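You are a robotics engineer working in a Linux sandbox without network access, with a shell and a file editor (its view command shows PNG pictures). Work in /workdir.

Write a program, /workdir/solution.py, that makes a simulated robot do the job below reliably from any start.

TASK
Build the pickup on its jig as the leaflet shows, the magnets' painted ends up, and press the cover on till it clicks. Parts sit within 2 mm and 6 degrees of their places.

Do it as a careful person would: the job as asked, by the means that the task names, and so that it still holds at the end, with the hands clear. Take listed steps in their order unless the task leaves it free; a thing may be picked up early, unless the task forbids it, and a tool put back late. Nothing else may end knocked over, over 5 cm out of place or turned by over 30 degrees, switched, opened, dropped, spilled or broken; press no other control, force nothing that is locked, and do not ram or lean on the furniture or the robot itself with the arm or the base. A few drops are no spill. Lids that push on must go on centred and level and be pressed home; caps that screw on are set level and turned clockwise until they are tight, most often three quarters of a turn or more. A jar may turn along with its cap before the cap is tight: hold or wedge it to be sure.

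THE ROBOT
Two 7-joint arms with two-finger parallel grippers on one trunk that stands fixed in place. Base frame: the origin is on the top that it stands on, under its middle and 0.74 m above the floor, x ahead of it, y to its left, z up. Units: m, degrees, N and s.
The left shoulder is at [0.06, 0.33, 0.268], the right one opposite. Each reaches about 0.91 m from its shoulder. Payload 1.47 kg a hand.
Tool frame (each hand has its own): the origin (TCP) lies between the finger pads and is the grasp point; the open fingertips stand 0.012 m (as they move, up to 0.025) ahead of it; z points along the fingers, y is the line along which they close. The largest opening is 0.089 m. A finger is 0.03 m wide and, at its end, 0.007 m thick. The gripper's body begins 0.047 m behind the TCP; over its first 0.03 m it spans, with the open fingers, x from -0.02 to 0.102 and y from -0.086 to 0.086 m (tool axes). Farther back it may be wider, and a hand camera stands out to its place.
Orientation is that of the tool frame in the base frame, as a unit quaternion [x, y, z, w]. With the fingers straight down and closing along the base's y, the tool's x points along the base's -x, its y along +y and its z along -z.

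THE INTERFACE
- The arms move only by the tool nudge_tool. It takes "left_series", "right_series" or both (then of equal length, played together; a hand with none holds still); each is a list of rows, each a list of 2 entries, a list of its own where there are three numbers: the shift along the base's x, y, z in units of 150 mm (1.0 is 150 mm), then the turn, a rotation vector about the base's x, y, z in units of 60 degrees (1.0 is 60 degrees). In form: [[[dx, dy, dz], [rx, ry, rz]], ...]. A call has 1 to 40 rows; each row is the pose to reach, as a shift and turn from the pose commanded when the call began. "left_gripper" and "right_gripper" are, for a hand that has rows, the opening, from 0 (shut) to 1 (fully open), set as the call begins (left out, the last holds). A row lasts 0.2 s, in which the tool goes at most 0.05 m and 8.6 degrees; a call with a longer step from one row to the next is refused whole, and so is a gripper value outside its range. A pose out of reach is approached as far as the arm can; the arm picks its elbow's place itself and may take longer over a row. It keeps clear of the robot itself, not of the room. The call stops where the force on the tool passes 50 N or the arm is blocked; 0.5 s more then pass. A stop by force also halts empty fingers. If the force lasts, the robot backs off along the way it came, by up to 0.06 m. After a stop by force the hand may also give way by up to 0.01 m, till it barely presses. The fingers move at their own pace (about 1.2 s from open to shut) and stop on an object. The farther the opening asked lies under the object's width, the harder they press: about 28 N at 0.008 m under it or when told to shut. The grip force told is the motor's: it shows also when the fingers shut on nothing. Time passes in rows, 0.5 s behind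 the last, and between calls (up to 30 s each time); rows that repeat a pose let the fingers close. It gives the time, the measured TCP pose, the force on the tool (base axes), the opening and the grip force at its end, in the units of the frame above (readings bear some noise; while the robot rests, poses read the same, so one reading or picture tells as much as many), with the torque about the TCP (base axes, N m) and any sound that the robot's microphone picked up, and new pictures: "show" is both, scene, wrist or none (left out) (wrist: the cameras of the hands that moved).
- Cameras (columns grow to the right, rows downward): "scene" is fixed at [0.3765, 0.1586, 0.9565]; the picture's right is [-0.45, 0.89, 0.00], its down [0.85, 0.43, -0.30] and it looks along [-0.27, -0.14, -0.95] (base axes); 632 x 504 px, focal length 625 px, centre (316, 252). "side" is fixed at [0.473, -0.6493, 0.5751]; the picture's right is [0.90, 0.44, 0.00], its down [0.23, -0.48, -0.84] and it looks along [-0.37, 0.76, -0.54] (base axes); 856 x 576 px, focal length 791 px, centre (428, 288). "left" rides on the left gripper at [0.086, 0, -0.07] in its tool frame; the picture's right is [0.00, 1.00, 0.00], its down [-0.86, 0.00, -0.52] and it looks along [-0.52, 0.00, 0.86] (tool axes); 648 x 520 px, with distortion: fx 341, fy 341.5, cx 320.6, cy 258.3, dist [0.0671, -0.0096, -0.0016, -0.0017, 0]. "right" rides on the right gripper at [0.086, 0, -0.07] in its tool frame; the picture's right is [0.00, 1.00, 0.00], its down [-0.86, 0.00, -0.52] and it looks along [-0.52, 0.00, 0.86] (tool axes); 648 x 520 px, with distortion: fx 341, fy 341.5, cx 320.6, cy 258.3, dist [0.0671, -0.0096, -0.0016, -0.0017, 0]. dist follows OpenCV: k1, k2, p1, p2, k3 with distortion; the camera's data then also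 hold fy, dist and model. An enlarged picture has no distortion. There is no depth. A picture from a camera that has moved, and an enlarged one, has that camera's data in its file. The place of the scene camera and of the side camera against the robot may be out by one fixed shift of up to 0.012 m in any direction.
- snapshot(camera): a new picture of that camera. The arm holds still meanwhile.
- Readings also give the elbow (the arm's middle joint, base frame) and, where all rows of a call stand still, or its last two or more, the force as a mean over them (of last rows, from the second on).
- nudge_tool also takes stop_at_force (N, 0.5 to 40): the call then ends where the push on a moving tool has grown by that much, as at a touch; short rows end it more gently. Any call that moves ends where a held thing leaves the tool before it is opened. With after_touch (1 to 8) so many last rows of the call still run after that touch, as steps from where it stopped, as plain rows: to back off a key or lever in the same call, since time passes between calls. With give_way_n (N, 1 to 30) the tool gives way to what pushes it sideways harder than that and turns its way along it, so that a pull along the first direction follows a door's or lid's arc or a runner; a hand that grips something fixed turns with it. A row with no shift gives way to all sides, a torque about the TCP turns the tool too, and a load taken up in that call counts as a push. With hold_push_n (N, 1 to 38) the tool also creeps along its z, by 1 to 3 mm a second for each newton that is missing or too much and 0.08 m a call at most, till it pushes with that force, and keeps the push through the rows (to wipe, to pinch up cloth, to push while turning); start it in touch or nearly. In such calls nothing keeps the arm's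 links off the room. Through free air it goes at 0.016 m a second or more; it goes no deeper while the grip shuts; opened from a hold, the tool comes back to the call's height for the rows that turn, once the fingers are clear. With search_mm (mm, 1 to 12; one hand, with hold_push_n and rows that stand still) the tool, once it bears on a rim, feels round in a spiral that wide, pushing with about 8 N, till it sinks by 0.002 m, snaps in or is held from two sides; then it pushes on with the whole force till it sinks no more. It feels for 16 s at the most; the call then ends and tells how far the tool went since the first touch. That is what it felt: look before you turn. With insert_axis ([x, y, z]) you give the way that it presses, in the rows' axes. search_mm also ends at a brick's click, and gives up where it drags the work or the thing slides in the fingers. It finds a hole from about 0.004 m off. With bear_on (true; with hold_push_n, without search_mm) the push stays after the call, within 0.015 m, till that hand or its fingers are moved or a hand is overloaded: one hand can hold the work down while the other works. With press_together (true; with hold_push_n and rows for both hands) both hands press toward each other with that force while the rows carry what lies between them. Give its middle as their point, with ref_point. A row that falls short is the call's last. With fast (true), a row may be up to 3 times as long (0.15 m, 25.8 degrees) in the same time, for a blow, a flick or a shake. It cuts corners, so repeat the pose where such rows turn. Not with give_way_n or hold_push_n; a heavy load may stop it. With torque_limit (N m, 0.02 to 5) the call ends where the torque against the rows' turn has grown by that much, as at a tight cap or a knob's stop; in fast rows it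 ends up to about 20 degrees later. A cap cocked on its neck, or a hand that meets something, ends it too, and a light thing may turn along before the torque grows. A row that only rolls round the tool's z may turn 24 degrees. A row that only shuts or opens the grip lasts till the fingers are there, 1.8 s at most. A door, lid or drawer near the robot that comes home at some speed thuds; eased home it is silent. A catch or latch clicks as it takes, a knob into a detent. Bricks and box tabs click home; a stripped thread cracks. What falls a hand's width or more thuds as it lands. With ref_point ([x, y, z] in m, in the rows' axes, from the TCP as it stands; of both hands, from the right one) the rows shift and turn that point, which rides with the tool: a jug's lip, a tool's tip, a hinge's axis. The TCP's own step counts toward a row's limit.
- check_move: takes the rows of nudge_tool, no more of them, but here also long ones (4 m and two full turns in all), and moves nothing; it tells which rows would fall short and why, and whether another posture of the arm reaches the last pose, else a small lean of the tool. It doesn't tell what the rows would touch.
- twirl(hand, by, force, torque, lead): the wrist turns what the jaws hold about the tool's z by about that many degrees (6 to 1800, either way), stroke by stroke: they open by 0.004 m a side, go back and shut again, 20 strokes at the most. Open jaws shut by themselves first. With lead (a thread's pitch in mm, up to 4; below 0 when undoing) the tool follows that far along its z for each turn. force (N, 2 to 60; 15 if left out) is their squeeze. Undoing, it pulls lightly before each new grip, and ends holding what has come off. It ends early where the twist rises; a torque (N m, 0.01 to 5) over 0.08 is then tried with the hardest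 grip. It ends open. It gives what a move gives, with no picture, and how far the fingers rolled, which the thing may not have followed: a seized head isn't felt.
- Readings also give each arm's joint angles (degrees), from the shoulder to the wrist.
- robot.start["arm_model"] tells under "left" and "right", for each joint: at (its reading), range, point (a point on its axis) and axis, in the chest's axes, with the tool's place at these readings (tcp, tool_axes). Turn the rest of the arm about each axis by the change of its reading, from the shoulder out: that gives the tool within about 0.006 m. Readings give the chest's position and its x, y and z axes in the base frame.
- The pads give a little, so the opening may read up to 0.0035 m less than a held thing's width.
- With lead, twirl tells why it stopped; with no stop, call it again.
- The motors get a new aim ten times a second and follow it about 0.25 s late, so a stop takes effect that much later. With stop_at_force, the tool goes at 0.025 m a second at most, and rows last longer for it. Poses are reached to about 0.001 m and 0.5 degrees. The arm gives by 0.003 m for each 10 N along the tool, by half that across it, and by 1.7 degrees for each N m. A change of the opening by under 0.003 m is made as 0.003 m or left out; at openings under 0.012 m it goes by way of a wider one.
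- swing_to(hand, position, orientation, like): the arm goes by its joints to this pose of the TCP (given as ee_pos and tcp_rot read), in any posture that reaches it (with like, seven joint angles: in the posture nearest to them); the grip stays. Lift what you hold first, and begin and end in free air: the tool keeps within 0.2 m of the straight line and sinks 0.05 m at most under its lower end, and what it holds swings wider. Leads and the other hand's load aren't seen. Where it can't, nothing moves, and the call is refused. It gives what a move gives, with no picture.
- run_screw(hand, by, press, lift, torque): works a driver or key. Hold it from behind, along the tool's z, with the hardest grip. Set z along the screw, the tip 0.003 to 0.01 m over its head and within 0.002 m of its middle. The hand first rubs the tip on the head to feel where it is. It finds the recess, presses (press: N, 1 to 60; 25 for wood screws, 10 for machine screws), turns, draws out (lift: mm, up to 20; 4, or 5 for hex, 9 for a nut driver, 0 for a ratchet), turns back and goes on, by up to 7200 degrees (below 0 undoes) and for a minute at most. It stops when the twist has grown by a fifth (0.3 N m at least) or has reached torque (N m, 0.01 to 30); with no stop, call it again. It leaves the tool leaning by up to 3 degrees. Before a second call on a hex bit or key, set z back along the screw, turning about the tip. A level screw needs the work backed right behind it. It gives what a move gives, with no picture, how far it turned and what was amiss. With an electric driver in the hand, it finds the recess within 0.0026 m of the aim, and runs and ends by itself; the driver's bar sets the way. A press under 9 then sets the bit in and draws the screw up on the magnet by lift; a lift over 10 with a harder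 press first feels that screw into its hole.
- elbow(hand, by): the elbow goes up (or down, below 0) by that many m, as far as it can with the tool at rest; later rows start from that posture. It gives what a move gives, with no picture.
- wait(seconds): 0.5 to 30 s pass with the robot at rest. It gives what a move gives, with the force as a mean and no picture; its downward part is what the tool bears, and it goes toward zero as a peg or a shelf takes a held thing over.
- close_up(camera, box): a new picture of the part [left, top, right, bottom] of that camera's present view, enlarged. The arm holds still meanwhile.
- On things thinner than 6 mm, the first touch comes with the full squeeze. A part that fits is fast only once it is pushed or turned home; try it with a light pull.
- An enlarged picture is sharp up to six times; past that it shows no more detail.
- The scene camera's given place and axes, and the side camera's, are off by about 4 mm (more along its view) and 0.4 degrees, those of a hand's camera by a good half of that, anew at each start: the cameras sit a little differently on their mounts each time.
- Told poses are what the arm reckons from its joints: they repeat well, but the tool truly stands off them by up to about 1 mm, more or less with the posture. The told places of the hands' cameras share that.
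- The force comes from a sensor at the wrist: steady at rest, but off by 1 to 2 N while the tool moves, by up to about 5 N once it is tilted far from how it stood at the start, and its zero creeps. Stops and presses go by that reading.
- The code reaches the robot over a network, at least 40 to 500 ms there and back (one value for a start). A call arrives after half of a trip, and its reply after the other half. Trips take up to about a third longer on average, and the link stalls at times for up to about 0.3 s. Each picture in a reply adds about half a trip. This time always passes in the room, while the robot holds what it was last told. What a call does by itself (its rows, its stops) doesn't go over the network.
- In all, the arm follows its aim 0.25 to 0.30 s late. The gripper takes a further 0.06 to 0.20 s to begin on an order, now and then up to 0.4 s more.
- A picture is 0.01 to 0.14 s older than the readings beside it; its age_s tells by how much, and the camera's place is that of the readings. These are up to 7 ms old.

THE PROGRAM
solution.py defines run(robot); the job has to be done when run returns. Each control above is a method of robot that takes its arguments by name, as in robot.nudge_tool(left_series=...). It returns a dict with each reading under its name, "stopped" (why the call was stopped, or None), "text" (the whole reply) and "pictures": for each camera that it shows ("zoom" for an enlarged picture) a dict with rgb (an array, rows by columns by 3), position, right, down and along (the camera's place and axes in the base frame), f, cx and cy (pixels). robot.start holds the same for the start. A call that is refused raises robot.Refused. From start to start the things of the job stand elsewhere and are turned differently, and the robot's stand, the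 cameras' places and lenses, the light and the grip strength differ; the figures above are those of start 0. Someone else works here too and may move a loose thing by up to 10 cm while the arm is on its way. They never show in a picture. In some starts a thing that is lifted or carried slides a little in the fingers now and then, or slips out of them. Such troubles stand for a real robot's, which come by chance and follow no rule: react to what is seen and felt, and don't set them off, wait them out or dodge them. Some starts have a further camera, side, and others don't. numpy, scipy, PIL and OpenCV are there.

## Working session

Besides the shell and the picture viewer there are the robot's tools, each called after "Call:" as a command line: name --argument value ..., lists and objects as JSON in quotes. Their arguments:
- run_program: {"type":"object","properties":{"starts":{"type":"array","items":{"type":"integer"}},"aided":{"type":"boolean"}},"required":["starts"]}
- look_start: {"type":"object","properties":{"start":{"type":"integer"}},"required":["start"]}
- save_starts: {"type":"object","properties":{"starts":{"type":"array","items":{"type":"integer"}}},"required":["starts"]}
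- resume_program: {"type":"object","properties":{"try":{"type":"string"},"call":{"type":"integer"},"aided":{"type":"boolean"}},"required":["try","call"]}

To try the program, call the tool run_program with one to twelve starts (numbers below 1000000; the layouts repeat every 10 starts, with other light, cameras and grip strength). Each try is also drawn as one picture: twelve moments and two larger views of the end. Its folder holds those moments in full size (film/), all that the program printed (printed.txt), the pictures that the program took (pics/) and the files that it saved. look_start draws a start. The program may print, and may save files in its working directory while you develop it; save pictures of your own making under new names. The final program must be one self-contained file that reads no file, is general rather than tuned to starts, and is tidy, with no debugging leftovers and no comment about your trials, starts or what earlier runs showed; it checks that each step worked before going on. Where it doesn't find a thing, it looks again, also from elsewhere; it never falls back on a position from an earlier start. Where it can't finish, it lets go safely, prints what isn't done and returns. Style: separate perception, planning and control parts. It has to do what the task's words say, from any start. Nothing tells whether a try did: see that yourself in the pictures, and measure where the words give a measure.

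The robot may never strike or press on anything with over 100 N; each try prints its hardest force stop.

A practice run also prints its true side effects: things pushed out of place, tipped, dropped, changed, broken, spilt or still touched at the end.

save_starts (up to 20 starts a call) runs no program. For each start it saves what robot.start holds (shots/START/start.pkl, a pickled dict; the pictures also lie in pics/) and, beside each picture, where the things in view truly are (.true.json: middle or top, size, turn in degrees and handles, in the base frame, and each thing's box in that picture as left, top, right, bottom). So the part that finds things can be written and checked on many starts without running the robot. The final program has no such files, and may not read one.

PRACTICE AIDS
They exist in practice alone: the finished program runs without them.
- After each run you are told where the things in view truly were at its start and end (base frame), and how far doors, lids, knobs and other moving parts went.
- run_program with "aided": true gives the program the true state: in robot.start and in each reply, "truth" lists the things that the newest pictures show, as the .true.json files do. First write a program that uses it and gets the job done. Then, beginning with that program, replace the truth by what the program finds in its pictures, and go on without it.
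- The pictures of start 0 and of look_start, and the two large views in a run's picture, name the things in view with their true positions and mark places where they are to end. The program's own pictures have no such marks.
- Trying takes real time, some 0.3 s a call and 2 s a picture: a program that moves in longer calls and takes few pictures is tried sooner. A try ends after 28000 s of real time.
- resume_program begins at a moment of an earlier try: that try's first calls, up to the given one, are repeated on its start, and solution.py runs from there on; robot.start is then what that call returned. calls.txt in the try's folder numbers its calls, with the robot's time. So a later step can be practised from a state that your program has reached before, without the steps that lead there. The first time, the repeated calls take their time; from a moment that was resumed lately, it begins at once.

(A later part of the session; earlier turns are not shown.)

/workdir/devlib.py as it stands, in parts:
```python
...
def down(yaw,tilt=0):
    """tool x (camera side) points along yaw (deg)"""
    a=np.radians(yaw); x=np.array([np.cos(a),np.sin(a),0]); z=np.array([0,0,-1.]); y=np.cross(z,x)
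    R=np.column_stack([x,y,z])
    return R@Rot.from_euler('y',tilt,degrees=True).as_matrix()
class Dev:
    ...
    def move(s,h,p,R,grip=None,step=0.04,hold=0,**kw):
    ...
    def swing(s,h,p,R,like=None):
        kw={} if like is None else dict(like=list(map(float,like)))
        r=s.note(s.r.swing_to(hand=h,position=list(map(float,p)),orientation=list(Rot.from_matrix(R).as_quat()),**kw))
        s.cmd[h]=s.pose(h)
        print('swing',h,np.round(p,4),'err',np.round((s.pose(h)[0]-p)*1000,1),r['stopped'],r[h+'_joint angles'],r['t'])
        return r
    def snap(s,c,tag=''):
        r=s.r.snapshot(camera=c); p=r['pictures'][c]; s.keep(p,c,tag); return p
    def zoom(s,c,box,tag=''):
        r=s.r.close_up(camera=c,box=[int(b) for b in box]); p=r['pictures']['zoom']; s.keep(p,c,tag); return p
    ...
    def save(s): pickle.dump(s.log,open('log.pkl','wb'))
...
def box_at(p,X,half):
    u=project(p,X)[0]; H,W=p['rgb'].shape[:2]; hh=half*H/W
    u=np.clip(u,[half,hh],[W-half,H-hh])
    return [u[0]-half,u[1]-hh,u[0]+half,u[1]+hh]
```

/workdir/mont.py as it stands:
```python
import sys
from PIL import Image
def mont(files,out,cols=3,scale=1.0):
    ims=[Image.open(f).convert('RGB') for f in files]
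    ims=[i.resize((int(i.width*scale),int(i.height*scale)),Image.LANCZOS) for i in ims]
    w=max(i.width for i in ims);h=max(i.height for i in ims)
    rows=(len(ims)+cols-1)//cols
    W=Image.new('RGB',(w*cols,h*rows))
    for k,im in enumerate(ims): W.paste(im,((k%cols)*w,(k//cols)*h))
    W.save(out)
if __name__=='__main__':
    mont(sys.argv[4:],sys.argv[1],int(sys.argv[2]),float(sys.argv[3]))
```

Call:
run_program --starts '[4]' --aided true

```text
start 4: the program ran to its end; ended at 11 s after 21 calls; force stops 0; side effects: none; picture: runs/003_start4/film.png
truly, at the start (base frame, m): copper base plate middle [0.108, 0.179, 0.018], turned -92.0 degrees; wound bobbin middle [0.172, 0.177, 0.017], turned -92.0 degrees; blue-tipped pole magnet middle [0.082, 0.063, 0.01], turned 96.0 degrees; blue-tipped pole magnet middle [0.177, -0.192, 0.02], turned 90.0 degrees; red-tipped pole magnet middle [0.223, -0.13, 0.011], turned 86.0 degrees; red-tipped pole magnet middle [0.142, -0.16, 0.011], turned -116.0 degrees; blue-tipped pole magnet middle [0.212, -0.185, 0.01], turned 80.0 degrees; blue-tipped pole magnet middle [0.22, -0.225, 0.01], turned -120.0 degrees; pickup cover middle [0.284, 0.126, 0.007], turned -119.0 degrees; pickup leaflet middle [0.483, 0.055, 0.133], turned -94.0 degrees; magnet rack middle [0.177, -0.18, 0.009], turned -90.0 degrees; pickup parts board middle [0.171, 0.177, 0.009], turned -92.0 degrees; pickup jig middle [0.167, 0.03, 0.019], turned -90.0 degrees; blue patch lead middle [0.321, -0.516, 0.003]
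truly, at the end (base frame, m): copper base plate middle [0.108, 0.179, 0.018], turned -92.0 degrees; wound bobbin middle [0.172, 0.177, 0.017], turned -92.0 degrees; blue-tipped pole magnet middle [0.082, 0.063, 0.01], turned 96.0 degrees; blue-tipped pole magnet middle [0.177, -0.192, 0.02], turned 90.0 degrees; red-tipped pole magnet middle [0.223, -0.13, 0.011], turned 86.0 degrees; blue-tipped pole magnet middle [0.212, -0.185, 0.01], turned 80.0 degrees; blue-tipped pole magnet middle [0.22, -0.225, 0.01], turned -120.0 degrees; pickup cover middle [0.284, 0.126, 0.007], turned -119.0 degrees; pickup jig middle [0.167, 0.03, 0.019], turned -90.0 degrees; pickup parts board middle [0.171, 0.177, 0.009], turned -92.0 degrees; magnet rack middle [0.177, -0.18, 0.009], turned -90.0 degrees; pickup leaflet middle [0.483, 0.055, 0.133], turned -94.0 degrees
.038]}, {'name': 'blue patch lead', 'centre': [0.321, -0.516, 0.003], 'corners': [[0.307, -0.467, 0.002], [0.301, -0.577, 0.006], [0.341, -0.577, 0.006], [0.336, -0.467, 0.002]], 'top_z': 0.006}], 'pictures': {}}
move right [ 0.25 -0.1   0.2 ] err [-0.3 -0.3 -1.2] [-0.16 -0.   -0.  ] stop None F [0.3, 0.0, -0.2] w 0.0888 0.1 q [120.9, -64.8, -54.8, 147.3, -47.9, 85.8, -175.4] t 3.3
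t: 3.3
left_ee_pos: [0.362, 0.1501, 0.3404]
left_tcp_rot: [-0.001, 1.0, 0.001, -0.001]
left_force: [-0.1, 0.3, -0.1]
left_ft_torque: [-0.04, -0.02, 0.0]
left_grip_width: 0.0888
left_gripper_force: 0.0
left_joint angles: [53.4, -26.0, -17.5, 122.1, -7.7, 83.0, -141.4]
left_elbow: [0.0232, 0.4058, 0.553]
right_ee_pos: [0.2497, -0.1003, 0.1988]
right_tcp_rot: [-0.707, 0.707, -0.001, -0.001]
right_force: [0.3, 0.0, -0.2]
right_ft_torque: [0.0, 0.03, 0.01]
right_grip_width: 0.0888
right_gripper_force: 0.1
right_joint angles: [120.9, -64.8, -54.8, 147.3, -47.9, 85.8, -175.4]
right_elbow: [0.2259, -0.524, 0.4201]
right joints allow a turn about the tool's z of: [360.0, -20.0]
chest position: [-0.0001, 0.0001, 0.268]
chest axes: [[1.0, 0.0, 0.0], [0.0, 1.0, 0.0], [0.0, 0.0, 1.0]]
dict_keys(['stopped', 'text', 't', 'left_ee_pos', 'left_tcp_rot', 'left_force', 'left_ft_torque', 'left_grip_width', 'left_gripper_force', 'left_joint angles', 'left_elbow', 'right_ee_pos', 'right_tcp_rot', 'right_force', 'right_ft_torque', 'right_grip_width', 'right_gripper_force', 'right_joint angles', 'right_elbow', "right joints allow a turn about the tool's z of", 'chest position', 'chest axes', 'truth', 'pictures'])
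move right [0.167 0.03  0.12 ] err [-0.1  0.2 -0.1] [-0.49 -0.16 -0.16] stop None F [-0.3, 0.1, 0.2] w 0.0888 0.2 q [157.8, -49.2, -78.8, 140.5, -54.5, 66.2, -155.3] t 5.0
move right [0.167 0.03  0.12 ] err [-0.3 -0.1  0.2] [ 0.04  0.11 -9.51] stop None F [0.2, -0.1, 0.0] w 0.0888 0.1 q [175.2, -108.3, -66.8, 137.6, -85.7, 118.8, -175.5] t 7.2
move right [0.167 0.03  0.12 ] err [-0.3 -0.2  0.2] [  0.    -0.12 -54.51] stop None F [0.0, 0.1, -0.1] w 0.0888 0.1 q [175.3, -108.0, -66.8, 137.5, -85.7, 118.9, -175.3] t 8.3
move right [0.167 0.03  0.12 ] err [-0.3 -0.2  0.2] [ 5.000e-02 -1.200e-01 -9.951e+01] stop None F [-0.1, 0.0, -0.2] w 0.0888 0.0 q [175.3, -108.0, -66.8, 137.5, -85.7, 118.9, -175.3] t 9.8
move right [0.167 0.03  0.12 ] err [-0.3 -0.2  0.2] [ 1.1000e-01 -1.1000e-01 -1.4451e+02] stop None F [0.0, 0.1, -0.1] w 0.0888 0.0 q [175.3, -108.0, -66.8, 137.5, -85.7, 118.9, -175.3] t 10.9
```

```bash
cd /workdir; cut -c1-700 runs/003_start4/printed.txt | head -12; ls runs/003_start4 runs/003_start4/pics | tr '\n' ' '; cd runs/003_start4; python3 ../../mont.py ../../pics/a.png 3 1 pics/00[1-6]*.png
```

```text
dict_keys(['stopped', 'text', 't', 'left_ee_pos', 'left_tcp_rot', 'left_force', 'left_ft_torque', 'left_grip_width', 'left_gripper_force', 'left_joint angles', 'left_elbow', 'right_ee_pos', 'right_tcp_rot', 'right_force', 'right_ft_torque', 'right_grip_width', 'right_gripper_force', 'right_joint angles', 'right_elbow', 'chest position', 'chest axes', 'truth', 'pictures', 'arm_model'])
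[{'name': 'copper base plate', 'centre': [0.108, 0.179, 0.018], 'size': [0.088, 0.03, 0.002], 'yaw': -92.0, 'tilt': 0, 'foot_top_z': [0.017, 0.019]}, {'name': 'wound bobbin', 'centre': [0.172, 0.177, 0.017], 'size': [0.088, 0.03, 0.015], 'yaw': -92.0, 'tilt': 0, 'foot_top_z': [0.009, 0.024]}, {'name': 'blue-tipped pole magnet', 'centre': [0.082, 0.063, 0.01], 'size': [0.006, 0.006, 0.019], 'yaw': 96.0, 'tilt': 0, 'foot_top_z': [0.0, 0.019]}, {'name': 'blue-tipped pole magnet', 'centre': [0.177, -0.192, 0.02], 'size': [0.006, 0.006, 0.019], 'yaw': 90.0, 'tilt': 0, 'foot_top_z': [0.01, 0.029]}, {'name': 'red-tipped pole magnet', 'centre': [0.223, -0.13, 0.011], 'size': [0.006, 0.006, 0.022], '
{'stopped': None, 'text': 'every row is in reach', 'every row is in reach': '', 'truth': [{'name': 'copper base plate', 'centre': [0.108, 0.179, 0.018], 'size': [0.088, 0.03, 0.002], 'yaw': -92.0, 'tilt': 0, 'foot_top_z': [0.017, 0.019]}, {'name': 'wound bobbin', 'centre': [0.172, 0.177, 0.017], 'size': [0.088, 0.03, 0.015], 'yaw': -92.0, 'tilt': 0, 'foot_top_z': [0.009, 0.024]}, {'name': 'blue-tipped pole magnet', 'centre': [0.082, 0.063, 0.01], 'size': [0.006, 0.006, 0.019], 'yaw': 96.0, 'tilt': 0, 'foot_top_z': [0.0, 0.019]}, {'name': 'blue-tipped pole magnet', 'centre': [0.177, -0.192, 0.02], 'size': [0.006, 0.006, 0.019], 'yaw': 90.0, 'tilt': 0, 'foot_top_z': [0.01, 0.029]}, {'name': 'r
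{'stopped': None, 'text': 'right hand would fall short: row 12, 13, 14, 15, 16, 17, 18, 19, 20, 21, 22, 23, 24 (row 12: joint 2, 7 at its end (1 is at the shoulder); short by 0.013 m and 6.0 degrees; no clear posture reaches the last pose from here)', 'right hand would fall short': 'row 12, 13, 14, 15, 16, 17, 18, 19, 20, 21, 22, 23, 24 (row 12: joint 2, 7 at its end (1 is at the shoulder); short by 0.013 m and 6.0 degrees; no clear posture reaches the last pose from here)', 'truth': [{'name': 'copper base plate', 'centre': [0.108, 0.179, 0.018], 'size': [0.088, 0.03, 0.002], 'yaw': -92.0, 'tilt': 0, 'foot_top_z': [0.017, 0.019]}, {'name': 'wound bobbin', 'centre': [0.172, 0.177, 0.017], 'si
{'stopped': None, 'text': "right hand would fall short: row 11, 12 (row 11: the arm would meet the robot's body; short by 0.033 m and 6.0 degrees; no clear posture reaches the last pose from here)", 'right hand would fall short': "row 11, 12 (row 11: the arm would meet the robot's body; short by 0.033 m and 6.0 degrees; no clear posture reaches the last pose from here)", 'truth': [{'name': 'copper base plate', 'centre': [0.108, 0.179, 0.018], 'size': [0.088, 0.03, 0.002], 'yaw': -92.0, 'tilt': 0, 'foot_top_z': [0.017, 0.019]}, {'name': 'wound bobbin', 'centre': [0.172, 0.177, 0.017], 'size': [0.088, 0.03, 0.015], 'yaw': -92.0, 'tilt': 0, 'foot_top_z': [0.009, 0.024]}, {'name': 'blue-tipped p
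move right [ 0.25 -0.1   0.2 ] err [-0.3 -0.3 -1.2] [-0.16 -0.   -0.  ] stop None F [0.3, 0.0, -0.2] w 0.0888 0.1 q [120.9, -64.8, -54.8, 147.3, -47.9, 85.8, -175.4] t 3.3
t: 3.3
left_ee_pos: [0.362, 0.1501, 0.3404]
left_tcp_rot: [-0.001, 1.0, 0.001, -0.001]
left_force: [-0.1, 0.3, -0.1]
left_ft_torque: [-0.04, -0.02, 0.0]
left_grip_width: 0.0888
runs/003_start4: calls.txt film film.png log.pkl pics printed.txt solution.py  runs/003_start4/pics: 000_left.json 000_left.png 000_right.json 000_right.png 000_scene.json 000_scene.png 000_side.json 000_side.png 006_right.json 006_right.png 008_zoom.json 008_zoom.png 010_right.json 010_right.png 011_zoom.json 011_zoom.png 013_right.json 013_right.png 014_zoom.json 014_zoom.png 015_scene.json 015_scene.png 016_side.json 016_side.png 018_right.json 018_right.png 019_zoom.json 019_zoom.png 021_right.json 021_right.png 022_zoom.json 022_zoom.png 
```

View /workdir/pics/a.png

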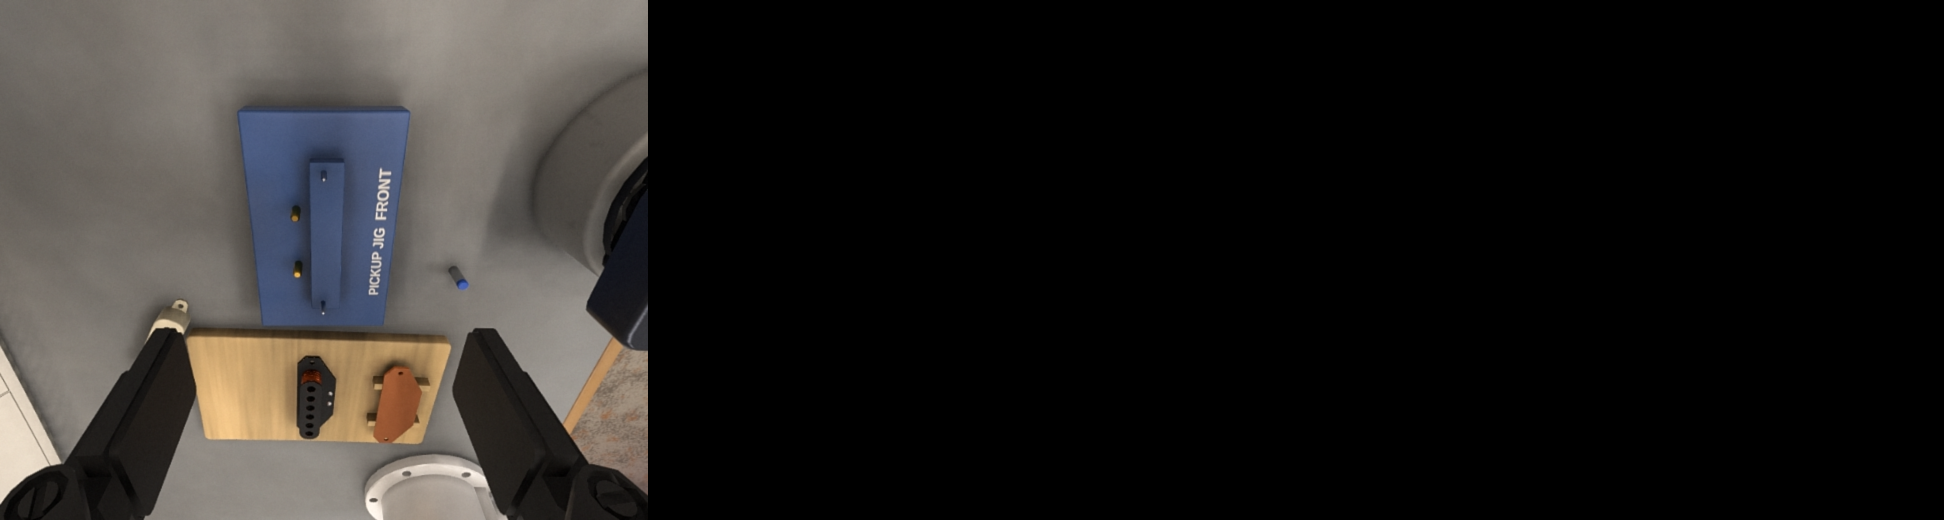

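```bash
cd /workdir/runs/003_start4; python3 ../../mont.py ../../pics/a.png 2 1 pics/008*.png pics/015*.png pics/016*.png pics/011*.png
```

```text
(no output)
```

View /workdir/pics/a.png

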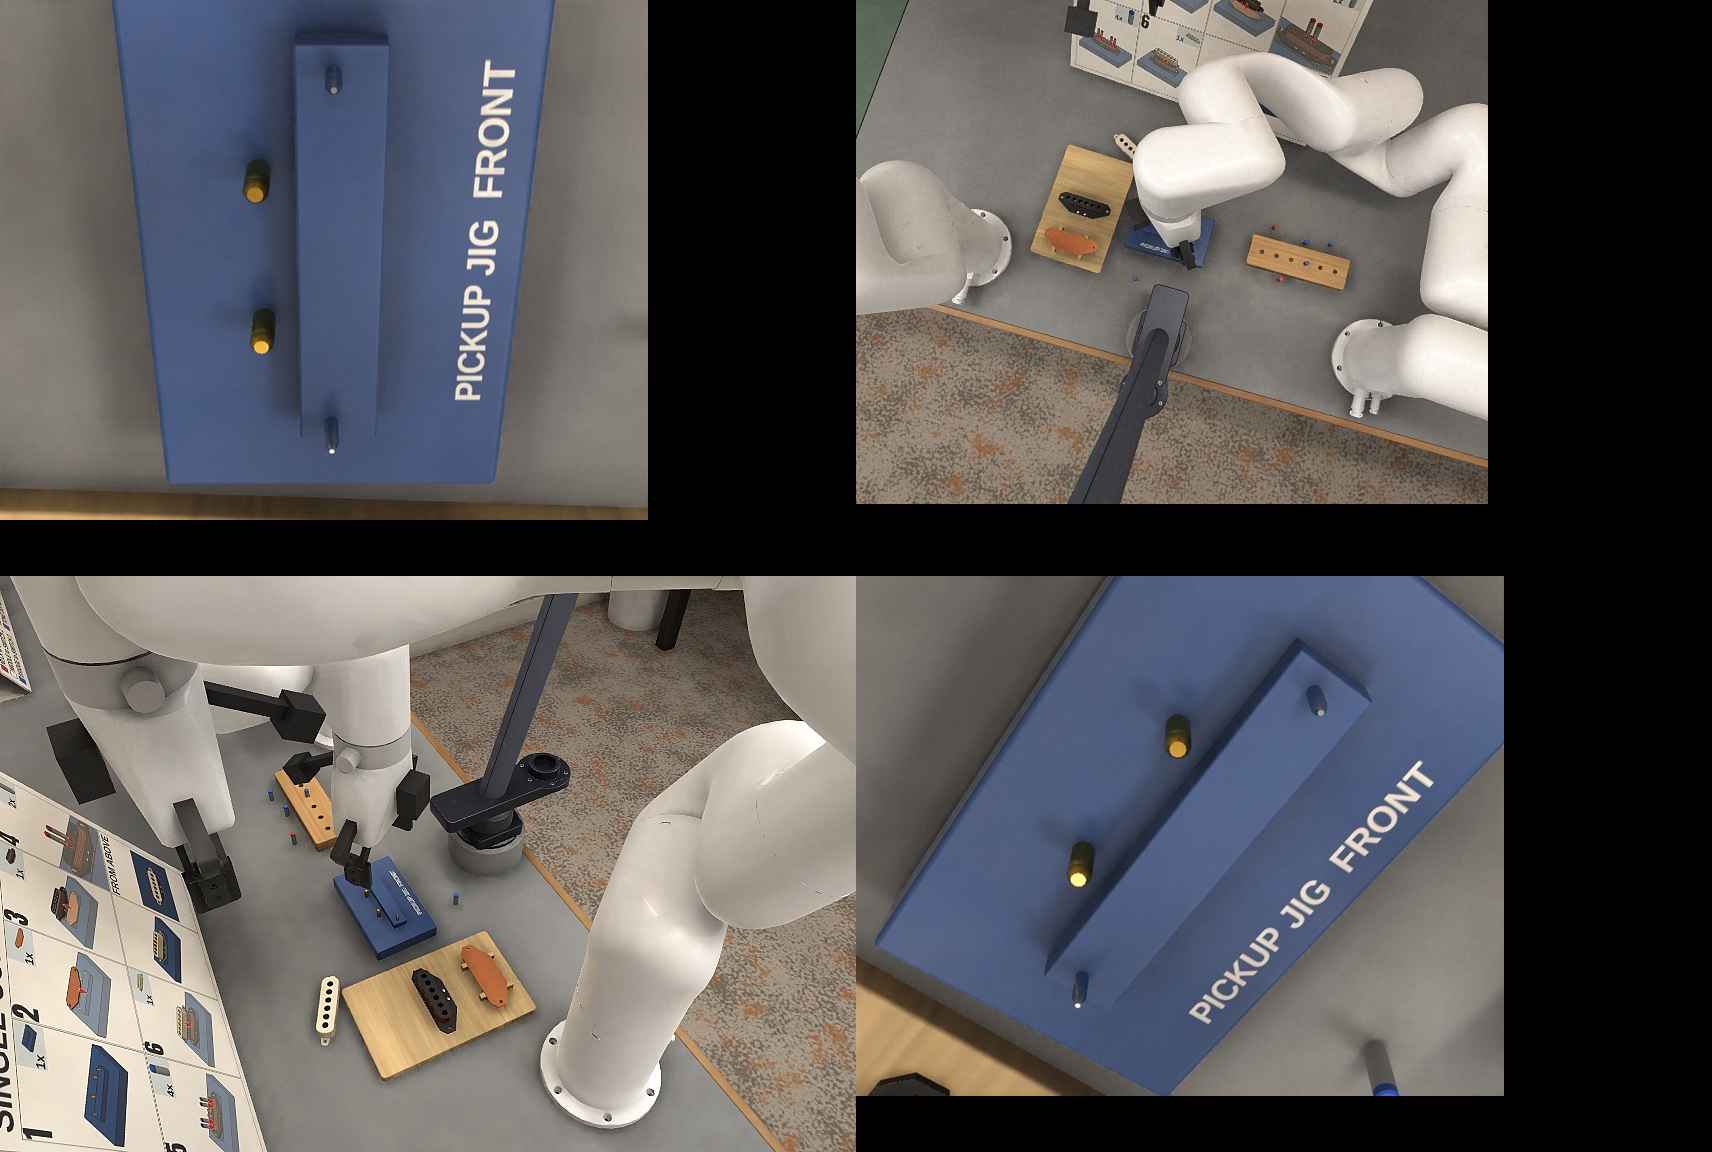

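View /workdir/runs/003_start4/film.png

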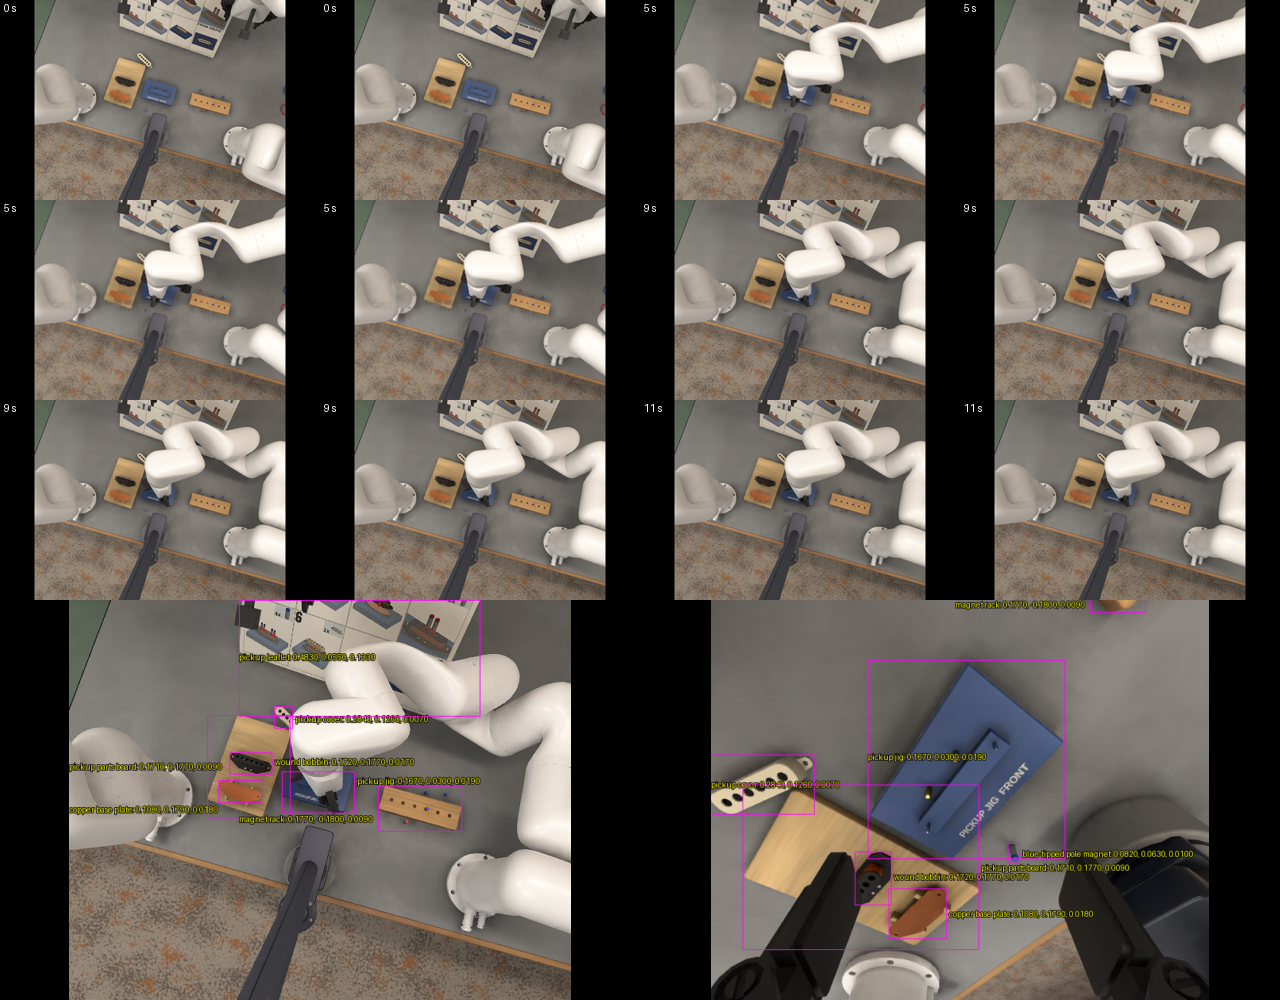

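```bash
cd /workdir; cat > kin.py <<'E'
import numpy as np
from scipy.spatial.transform import Rotation as Rot
def rodr(a,t):
    K=np.array([[0,-a[2],a[1]],[a[2],0,-a[0]],[-a[1],a[0],0]]); return np.eye(3)+np.sin(t)*K+(1-np.cos(t))*K@K
class Arm:
    def __init__(s,start,h):
        m=start['arm_model'][h]; C=np.array(start['chest axes']).T; c=np.array(start['chest position'])
        s.at=np.array(m['at']); s.lim=np.array(m['range'])
        s.P=np.array(m['point'])@C.T+c; A=np.array(m['axis'])@C.T; s.A=A/np.linalg.norm(A,axis=1)[:,None]
        s.tcp=C@m['tcp']+c; s.R=Rot.from_matrix(C@np.array(m['tool_axes']).T).as_matrix()
    def fk(s,q):
        R=np.eye(3);t=np.zeros(3);P=[];A=[]
        for i in range(7):
            p=R@s.P[i]+t;a=R@s.A[i];P.append(p);A.append(a)
            Q=rodr(a,np.radians(q[i]-s.at[i])); R=Q@R; t=Q@(t-p)+p
        return R@s.tcp+t,R@s.R,np.array(P),np.array(A)
    def ik(s,p,R,q0,fix=(),it=60):
        q=np.array(q0,float); free=[i for i in range(7) if i not in fix]
        for k in range(it):
            x,X,P,A=s.fk(q)
            e=np.r_[p-x,0.3*Rot.from_matrix(R@X.T).as_rotvec()]
            if np.linalg.norm(e)<1e-5: break
            J=np.vstack([np.cross(A,x-P).T,0.3*A.T])[:,free]
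            dq=np.degrees(J.T@np.linalg.solve(J@J.T+1e-4*np.eye(6),e)); dq*=min(1,20/np.abs(dq).max())
            q[free]+=dq
        return q,np.linalg.norm(e)
E
python3 -c "
import pickle,numpy as np
from kin import *
from devlib import down
np.set_printoptions(precision=4,suppress=True,linewidth=150)
S=pickle.load(open('shots/4/start.pkl','rb'))
for h in('left','right'):
    a=Arm(S,h); x,X,P,A=a.fk(np.zeros(7)); print(h,x,X,P,A,sep='\n')
a=Arm(S,'right')
print(a.fk([157.8, -49.2, -78.8, 140.5, -54.5, 66.2, -155.3])[:2])
for h in('left','right'):
  a=Arm(S,h)
  for r in (0.1,0.125,0.15,0.175,0.2,0.25,0.3,0.4,0.5,0.6,0.7,0.75,0.8):
    for z in (0.03,0.15):
      b=a.P[0].copy(); b[2]=z; b[0]+=r
      q,e=a.ik(b,down(180),[0,0,0,120,0,60,-170],fix=(2,)); print(h,r,z,np.round(q),round(e,4))
"

```

```text
left
[-0.0413  0.33    1.1504]
[[-1.      0.0003  0.    ]
 [-0.0003 -1.     -0.0001]
 [ 0.     -0.0001  1.    ]]
[[ 0.0598  0.3301  0.268 ]
 [ 0.0598  0.3301  0.268 ]
 [ 0.0598  0.3301  0.561 ]
 [ 0.1123  0.3302  0.561 ]
 [ 0.0347  0.3301  0.9035]
 [ 0.0347  0.3301  0.9035]
 [-0.0413  0.33    1.0006]]
[[ 0.      0.     -1.    ]
 [-0.0004  1.      0.    ]
 [ 0.      0.     -1.    ]
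 [-0.0004  1.      0.    ]
 [ 0.      0.0001 -1.    ]
 [-0.0003  1.      0.0001]
 [-0.      0.0001 -1.    ]]
right
[-0.0409 -0.33    1.1503]
[[-1.      0.0003  0.0002]
 [-0.0003 -1.      0.0001]
 [ 0.0002  0.0001  1.    ]]
[[ 0.06   -0.3299  0.268 ]
 [ 0.06   -0.3299  0.268 ]
 [ 0.0601 -0.3299  0.561 ]
 [ 0.1126 -0.3298  0.561 ]
 [ 0.0351 -0.3299  0.9034]
 [ 0.0351 -0.3299  0.9034]
 [-0.0409 -0.3299  1.0006]]
[[ 0.      0.      1.    ]
 [-0.0005  1.      0.    ]
 [ 0.0001  0.0001  1.    ]
 [-0.0003  1.      0.    ]
 [ 0.0001  0.      1.    ]
 [-0.0002  1.     -0.0001]
 [ 0.0002  0.0001  1.    ]]
(array([0.1672, 0.0308, 0.1202]), array([[-0.0013, -1.    ,  0.0029],
       [-1.    ,  0.0013, -0.0075],
       [ 0.0075, -0.0029, -1.    ]]))
left 0.1 0.03 [   0. -108.    0.  201.   -0.   89. -180.] 0.0222
left 0.1 0.15 [   0. -103.    0.  182.   -0.  101. -180.] 0.0
left 0.125 0.03 [   0. -111.    0.  203.   -0.   88. -180.] 0.0028
left 0.125 0.15 [   0.  -90.    0.  180.   -0.   90. -180.] 0.0
left 0.15 0.03 [   0.  -58.    0.  194.   -0.   44. -180.] 0.0
left 0.15 0.15 [   0.  -79.    0.  178.   -0.   80. -180.] 0.0
left 0.175 0.03 [   0.  -40.    0.  188.   -0.   32. -180.] 0.0
left 0.175 0.15 [   0.  -68.    0.  175.   -0.   72. -180.] 0.0
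left 0.2 0.03 [   0.  -29.    0.  183.   -0.   26. -180.] 0.0
left 0.2 0.15 [   0.  -58.    0.  172.   -0.   65. -180.] 0.0
left 0.25 0.03 [   0.  -15.    0.  173.   -0.   22. -180.] 0.0
left 0.25 0.15 [   0.  -41.    0.  165.   -0.   56. -180.] 0.0
left 0.3 0.03 [   0.   -6.    0.  164.   -0.   22. -180.] 0.0
left 0.3 0.15 [   0.  -28.    0.  157.   -0.   51. -180.] 0.0
left 0.4 0.03 [   0.   10.    0.  144.   -0.   27. -180.] 0.0
left 0.4 0.15 [   0.   -7.    0.  139.   -0.   49. -180.] 0.0
left 0.5 0.03 [   0.   24.    0.  122.   -0.   35. -180.] 0.0
left 0.5 0.15 [   0.   11.    0.  117.   -0.   52. -180.] 0.0
left 0.6 0.03 [   0.   39.    0.   95.   -0.   45. -180.] 0.0
left 0.6 0.15 [   0.   29.    0.   91.   -0.   60. -180.] 0.0
left 0.7 0.03 [   0.   62.    0.   55.   -0.   63. -180.] 0.0
left 0.7 0.15 [   0.   56.    0.   45.   -0.   79. -180.] 0.0
left 0.75 0.03 [   0.   88.    0.    7.   -0.   84. -180.] 0.0229
left 0.75 0.15 [   0.   60.    0.   41.   -0.   78. -180.] 0.0321
left 0.8 0.03 [   0.   89.    0.    5.   -0.   82. -180.] 0.065
left 0.8 0.15 [   0.   61.    0.   40.   -0.   76. -180.] 0.0746
right 0.1 0.03 [  -0. -109.    0.  201.   -0.   90. -180.] 0.0222
right 0.1 0.15 [  -0. -103.    0.  182.   -0.  101. -180.] 0.0
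right 0.125 0.03 [  -0. -111.    0.  203.   -0.   88. -180.] 0.0028
right 0.125 0.15 [  -0.  -90.    0.  180.   -0.   90. -180.] 0.0
right 0.15 0.03 [  -0.  -58.    0.  194.   -0.   44. -180.] 0.0
right 0.15 0.15 [  -0.  -78.    0.  178.   -0.   80. -180.] 0.0
right 0.175 0.03 [  -0.  -40.    0.  188.   -0.   32. -180.] 0.0
right 0.175 0.15 [  -0.  -68.    0.  175.   -0.   72. -180.] 0.0
right 0.2 0.03 [  -0.  -29.    0.  183.   -0.   26. -180.] 0.0
right 0.2 0.15 [  -0.  -58.    0.  172.   -0.   65. -180.] 0.0
right 0.25 0.03 [  -0.  -15.    0.  173.   -0.   22. -180.] 0.0
right 0.25 0.15 [  -0.  -41.    0.  165.   -0.   56. -180.] 0.0
right 0.3 0.03 [  -0.   -6.    0.  164.   -0.   22. -180.] 0.0
right 0.3 0.15 [  -0.  -28.    0.  157.   -0.   51. -180.] 0.0
right 0.4 0.03 [  -0.   10.    0.  144.   -0.   27. -180.] 0.0
right 0.4 0.15 [  -0.   -7.    0.  139.    0.   49. -180.] 0.0
right 0.5 0.03 [  -0.   24.    0.  122.    0.   35. -180.] 0.0
right 0.5 0.15 [  -0.   11.    0.  117.    0.   52. -180.] 0.0
right 0.6 0.03 [  -0.   39.    0.   95.    0.   45. -180.] 0.0
right 0.6 0.15 [  -0.   29.    0.   91.    0.   60. -180.] 0.0
right 0.7 0.03 [  -0.   62.    0.   55.    0.   63. -180.] 0.0
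right 0.7 0.15 [  -0.   56.    0.   45.    0.   79. -180.] 0.0
right 0.75 0.03 [  -0.   88.    0.    7.    0.   84. -180.] 0.0229
right 0.75 0.15 [  -0.   60.    0.   41.    0.   78. -180.] 0.0322
right 0.8 0.03 [  -0.   89.    0.    5.    0.   82. -180.] 0.0651
right 0.8 0.15 [  -0.   61.    0.   40.    0.   76. -180.] 0.0747
```

```bash
cd /workdir; cat >> devlib.py <<'E'
def natural(a,p,R):
    sg=a.A[0][2]; az=np.degrees(np.arctan2(p[1]-a.P[0][1],p[0]-a.P[0][0]))
    yaw=np.degrees(np.arctan2(R[1,0],R[0,0]))
    q7=(sg*(az-yaw)+180)%360-180
    q,e=a.ik(np.array(p),R,[sg*az,0,0,140,0,50,q7],fix=(2,))
    q[6]=(q[6]+180)%360-180
    return q
E
cat > exp2.py <<'E'
def run(robot):
    d=Dev(robot); A={h:Arm(robot.start,h) for h in('left','right')}
    h='right'
    J=np.array([0.167,0.03,0.03])
    d.move('left',[0.36,0.33,0.34],down(180))
    d.move(h,[0.3,-0.15,0.25],down(180))
    p,R=J+[0.03,0,0.12],down(90)
    d.swing(h,p,R,natural(A[h],p,R))
    def views(X,tag,yaws,half,hz=0.06):
        for yaw in yaws:
            R=down(yaw)
            d.move(h,X+[0,0,hz],R,hold=1)
            pic=d.snap(h,tag) if yaw==yaws[0] else dict(d.last_pic)
            if yaw==yaws[0]: d.last_pic=pic; u=box_at(pic,X,half)
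            d.zoom(h,u,tag)
    views(J,'jig',(90,45,0,-45),165)
    d.move(h,J+[0,0,0.06],down(90))
    views(J,'jig',(135,),165)
    d.move(h,J+[0,0,0.1],down(60))
    views(np.array([0.172,0.177,0.017]),'bobbin',(60,30,0,-45),125)
    d.move(h,[0.2,0.15,0.1],down(60))
    views(np.array([0.284,0.126,0.007]),'cover',(60,105,150,195),125)
    d.move(h,[0.2,0.15,0.1],down(0))
    views(np.array([0.118,0.179,0.018]),'plate',(0,-45),135)
    d.move(h,[0.2,0.0,0.15],down(0))
    for g in (1,0.7,0.4,0.2,0.0):
        d.move(h,[0.25,-0.05,0.15],down(0),grip=g,hold=3)
        d.snap(h,'fing')
    d.zoom(h,[260,270,380,366],'fing')
    d.save()
E
cat kin.py devlib.py exp2.py > solution.py
```

```text
(no output)
```

Call:
run_program --starts '[4]'

```text
start 4: the program ran to its end; ended at 64 s after 54 calls; force stops 0; side effects: none; picture: runs/004_start4/film.png
truly, at the start (base frame, m): copper base plate middle [0.108, 0.179, 0.018], turned -92.0 degrees; wound bobbin middle [0.172, 0.177, 0.017], turned -92.0 degrees; blue-tipped pole magnet middle [0.082, 0.063, 0.01], turned 96.0 degrees; blue-tipped pole magnet middle [0.177, -0.192, 0.02], turned 90.0 degrees; red-tipped pole magnet middle [0.223, -0.13, 0.011], turned 86.0 degrees; red-tipped pole magnet middle [0.142, -0.16, 0.011], turned -116.0 degrees; blue-tipped pole magnet middle [0.212, -0.185, 0.01], turned 80.0 degrees; blue-tipped pole magnet middle [0.22, -0.225, 0.01], turned -120.0 degrees; pickup cover middle [0.284, 0.126, 0.007], turned -119.0 degrees; pickup leaflet middle [0.483, 0.055, 0.133], turned -94.0 degrees; magnet rack middle [0.177, -0.18, 0.009], turned -90.0 degrees; pickup parts board middle [0.171, 0.177, 0.009], turned -92.0 degrees; pickup jig middle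 [0.167, 0.03, 0.019], turned -90.0 degrees; blue patch lead middle [0.321, -0.516, 0.003]
truly, at the end (base frame, m): copper base plate middle [0.108, 0.179, 0.018], turned -92.0 degrees; wound bobbin middle [0.172, 0.177, 0.017], turned -92.0 degrees; blue-tipped pole magnet middle [0.082, 0.063, 0.01], turned 96.0 degrees; blue-tipped pole magnet middle [0.177, -0.192, 0.02], turned 90.0 degrees; red-tipped pole magnet middle [0.223, -0.13, 0.011], turned 86.0 degrees; red-tipped pole magnet middle [0.142, -0.16, 0.011], turned -116.0 degrees; blue-tipped pole magnet middle [0.212, -0.185, 0.01], turned 80.0 degrees; blue-tipped pole magnet middle [0.22, -0.225, 0.01], turned -120.0 degrees; pickup cover middle [0.284, 0.126, 0.007], turned -119.0 degrees; pickup jig middle [0.167, 0.03, 0.019], turned -90.0 degrees; magnet rack middle [0.177, -0.18, 0.009], turned -90.0 degrees; pickup leaflet middle [0.483, 0.055, 0.133], turned -94.0 degrees; pickup parts board middle [0.171, 0.177, 0.009], turned -92.0 degrees
, 0.2, -0.2] w 0.0888 0.1 q [84.2, 21.0, -7.0, 116.5, 3.6, 42.5, 120.2] t 31.0
move right [0.2  0.15 0.1 ] err [-0.1  0.1  0.3] [0.45 0.13 0.1 ] stop None F [-0.2, 0.2, -0.4] w 0.0888 0.0 q [67.8, 15.3, 6.1, 120.4, -2.0, 44.0, 15.0] t 34.8
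move right [0.284 0.126 0.067] err [0.5 0.3 0.1] [ 0.36  0.07 -0.1 ] stop None F [-0.1, 0.0, 0.1] w 0.0888 0.0 q [60.2, 20.3, 3.6, 119.5, -1.4, 40.0, 4.7] t 36.2
move right [0.284 0.126 0.067] err [0.2 0.  0.6] [-0.09  0.07 -0.05] stop None F [0.0, -0.1, 0.1] w 0.0888 0.0 q [52.7, 20.7, 11.5, 119.1, -6.1, 40.8, -36.9] t 38.7
move right [0.284 0.126 0.067] err [ 0.7 -0.1  0. ] [-0.22  0.06 -0.13] stop None F [0.1, 0.3, 0.0] w 0.0888 0.0 q [47.0, 21.5, 17.4, 118.9, -9.5, 41.1, -79.5] t 41.1
move right [0.284 0.126 0.067] err [ 0.3 -0.4  0.5] [-0.26  0.2  -0.3 ] stop None F [0.0, 0.2, -0.2] w 0.0888 0.0 q [39.0, 22.6, 25.8, 118.7, -14.5, 41.9, -120.8] t 43.4
move right [0.2  0.15 0.1 ] err [ 34.4  -9.7 -14. ] [  0.12   0.   -68.24] stop None F [0.0, 0.0, -0.2] w 0.0888 0.1 q [3.4, 93.9, 101.7, 113.6, -89.0, 102.3, -175.1] t 47.9
move right [0.118 0.179 0.078] err [ 35.2  -9.6 -12.9] [  0.12   0.   -68.08] stop None F [0.2, 0.1, 0.0] w 0.0888 0.1 q [13.5, 94.7, 99.1, 112.8, -90.9, 100.1, -166.0] t 50.0
move right [0.118 0.179 0.078] err [ 35.   -9.5 -13.2] [  0.07  -0.16 -68.1 ] stop None F [0.2, 0.0, 0.2] w 0.0888 0.1 q [13.7, 94.9, 99.2, 112.7, -91.1, 100.5, -120.9] t 52.4
move right [0.2  0.   0.15] err [ 35.3 -10.2 -13.4] [  0.49  -0.24 -67.57] stop None F [0.0, 0.0, -0.3] w 0.0888 0.0 q [-21.0, 98.6, 112.7, 138.9, -78.9, 111.5, -174.3] t 54.3
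move right [ 0.25 -0.05  0.15] err [  6.   18.4 -12.2] [  0.24   0.12 -68.24] stop None F [-0.7, 0.4, -0.1] w 0.0888 0.1 q [-16.3, 117.9, 121.7, 139.4, -86.5, 130.9, -175.6] t 55.2
move right [ 0.25 -0.05  0.15] err [  5.8  18.5 -12.4] [  0.24  -0.24 -68.24] stop None F [0.0, 0.0, -0.1] w 0.062 0.0 q [-16.1, 117.6, 121.6, 139.3, -86.5, 131.0, -175.4] t 57.6
move right [ 0.25 -0.05  0.15] err [  5.8  18.6 -12.4] [  0.24  -0.24 -68.24] stop None F [0.2, 0.2, 0.0] w 0.036 0.0 q [-16.1, 117.6, 121.6, 139.3, -86.5, 131.0, -175.4] t 59.8
move right [ 0.25 -0.05  0.15] err [  5.8  18.6 -12.5] [  0.24  -0.24 -68.24] stop None F [-0.2, 0.1, 0.0] w 0.018 0.1 q [-16.1, 117.6, 121.6, 139.3, -86.5, 131.0, -175.4] t 61.7
move right [ 0.25 -0.05  0.15] err [  5.8  18.6 -12.5] [  0.24  -0.24 -68.24] stop None F [0.0, 0.3, 0.0] w 0.0 20.0 q [-16.1, 117.6, 121.6, 139.3, -86.5, 131.0, -175.4] t 63.7
```

```bash
cd /workdir/runs/004_start4; cut -c1-170 printed.txt | head -16; f=(pics/*zoom.png); echo ${#f[@]}; python3 ../../mont.py ../../pics/a.png 3 1 ${f[@]:0:6};python3 ../../mont.py ../../pics/b.png 3 1 ${f[@]:6:6}; g=(pics/*right.png); python3 ../../mont.py ../../pics/c.png 3 1 ${g[@]: -5} ${f[@]: -1}
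```

```text
move left [0.36 0.33 0.34] err [-0.2 -0.1 -0.6] [-0.11  0.11  0.  ] stop None F [-0.3, 0.1, 0.0] w 0.0888 0.0 q [43.9, -42.0, -29.2, 128.8, -18.9, 89.5, -158.4] t 1.7
move right [ 0.3  -0.15  0.25] err [ 0.  -0.5  0.1] [-0.   -0.34  0.  ] stop None F [0.6, 0.2, 0.3] w 0.0888 0.0 q [77.2, -42.5, -32.0, 143.6, -22.0, 75.2, -121.7] t 3.1
swing right [0.197 0.03  0.15 ] err [-0.4 -0.1 -0.3] None [69.9, -9.9, -0.6, 141.4, -0.4, 48.4, -20.6] 5.8
move right [0.167 0.03  0.09 ] err [ 0.7 -0.1 -0.2] [-0.08  0.24  0.08] stop None F [0.2, 0.0, 0.0] w 0.0888 0.1 q [71.1, -3.9, 2.2, 146.9, 0.7, 37.1, -17.4] t 7.0
move right [0.167 0.03  0.09 ] err [ 0.5  0.  -0.2] [ 0.17  0.19 -0.08] stop None F [0.1, -0.1, -0.2] w 0.0888 0.0 q [68.0, -4.0, 5.3, 147.1, 1.1, 36.8, 27.6] t 9.6
move right [0.167 0.03  0.09 ] err [ 0.4 -0.2  0. ] [ 0.23  0.11 -0.23] stop None F [0.0, 0.2, 0.2] w 0.0888 0.0 q [64.9, -4.2, 8.5, 147.3, 1.2, 36.7, 72.6] t 11.8
move right [0.167 0.03  0.09 ] err [ 0.8 -0.3 -0.1] [ 0.17 -0.19 -0.28] stop None F [0.1, 0.2, -0.2] w 0.0888 0.0 q [61.8, -4.2, 11.7, 147.3, 1.3, 36.6, 117.7] t 13.9
move right [0.167 0.03  0.09 ] err [ 0.3 -0.2  0.1] [-0.08  0.24 -0.16] stop None F [0.2, -0.1, -0.1] w 0.0888 0.1 q [64.9, -4.0, 8.5, 146.9, 1.3, 37.2, -17.6] t 18.3
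move right [0.167 0.03  0.09 ] err [0.9 0.1 0.2] [-0.17  0.19 -0.18] stop None F [0.1, 0.4, -0.2] w 0.0888 0.1 q [65.9, -3.9, 7.5, 146.8, 1.0, 37.2, -62.3] t 20.4
move right [0.167 0.03  0.13 ] err [0.6 0.7 0.8] [ 0.26  0.02 -0.25] stop None F [0.2, 0.2, -0.3] w 0.0888 0.0 q [65.2, -9.6, 8.1, 144.7, 2.2, 44.6, 11.9] t 23.5
move right [0.172 0.177 0.077] err [-0.2  0.4 -0.3] [ 0.14  0.21 -0.1 ] stop None F [-0.1, -0.2, -0.2] w 0.0888 0.0 q [67.5, 21.4, 10.5, 116.3, -5.3, 42.7, 21.3] t 25.1
move right [0.172 0.177 0.077] err [ 0.6 -0.2 -0.1] [ 0.3   0.2  -0.09] stop None F [-0.1, 0.3, -0.3] w 0.0888 0.1 q [73.7, 21.0, 3.9, 116.5, -1.8, 42.5, 48.8] t 27.0
move right [0.172 0.177 0.077] err [ 0.4 -0.1  0.1] [0.34 0.11 0.  ] stop None F [0.4, 0.1, -0.1] w 0.0888 0.0 q [77.8, 20.8, -0.4, 116.6, 0.4, 42.3, 77.2] t 28.8
move right [0.172 0.177 0.077] err [ 0.1 -0.3 -0.1] [ 0.17 -0.19 -0.18] stop None F [-0.3, 0.2, -0.2] w 0.0888 0.1 q [84.2, 21.0, -7.0, 116.5, 3.6, 42.5, 120.2] t 31.0
move right [0.2  0.15 0.1 ] err [-0.1  0.1  0.3] [0.45 0.13 0.1 ] stop None F [-0.2, 0.2, -0.4] w 0.0888 0.0 q [67.8, 15.3, 6.1, 120.4, -2.0, 44.0, 15.0] t 34.8
move right [0.284 0.126 0.067] err [0.5 0.3 0.1] [ 0.36  0.07 -0.1 ] stop None F [-0.1, 0.0, 0.1] w 0.0888 0.0 q [60.2, 20.3, 3.6, 119.5, -1.4, 40.0, 4.7] t 36.2
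16
```

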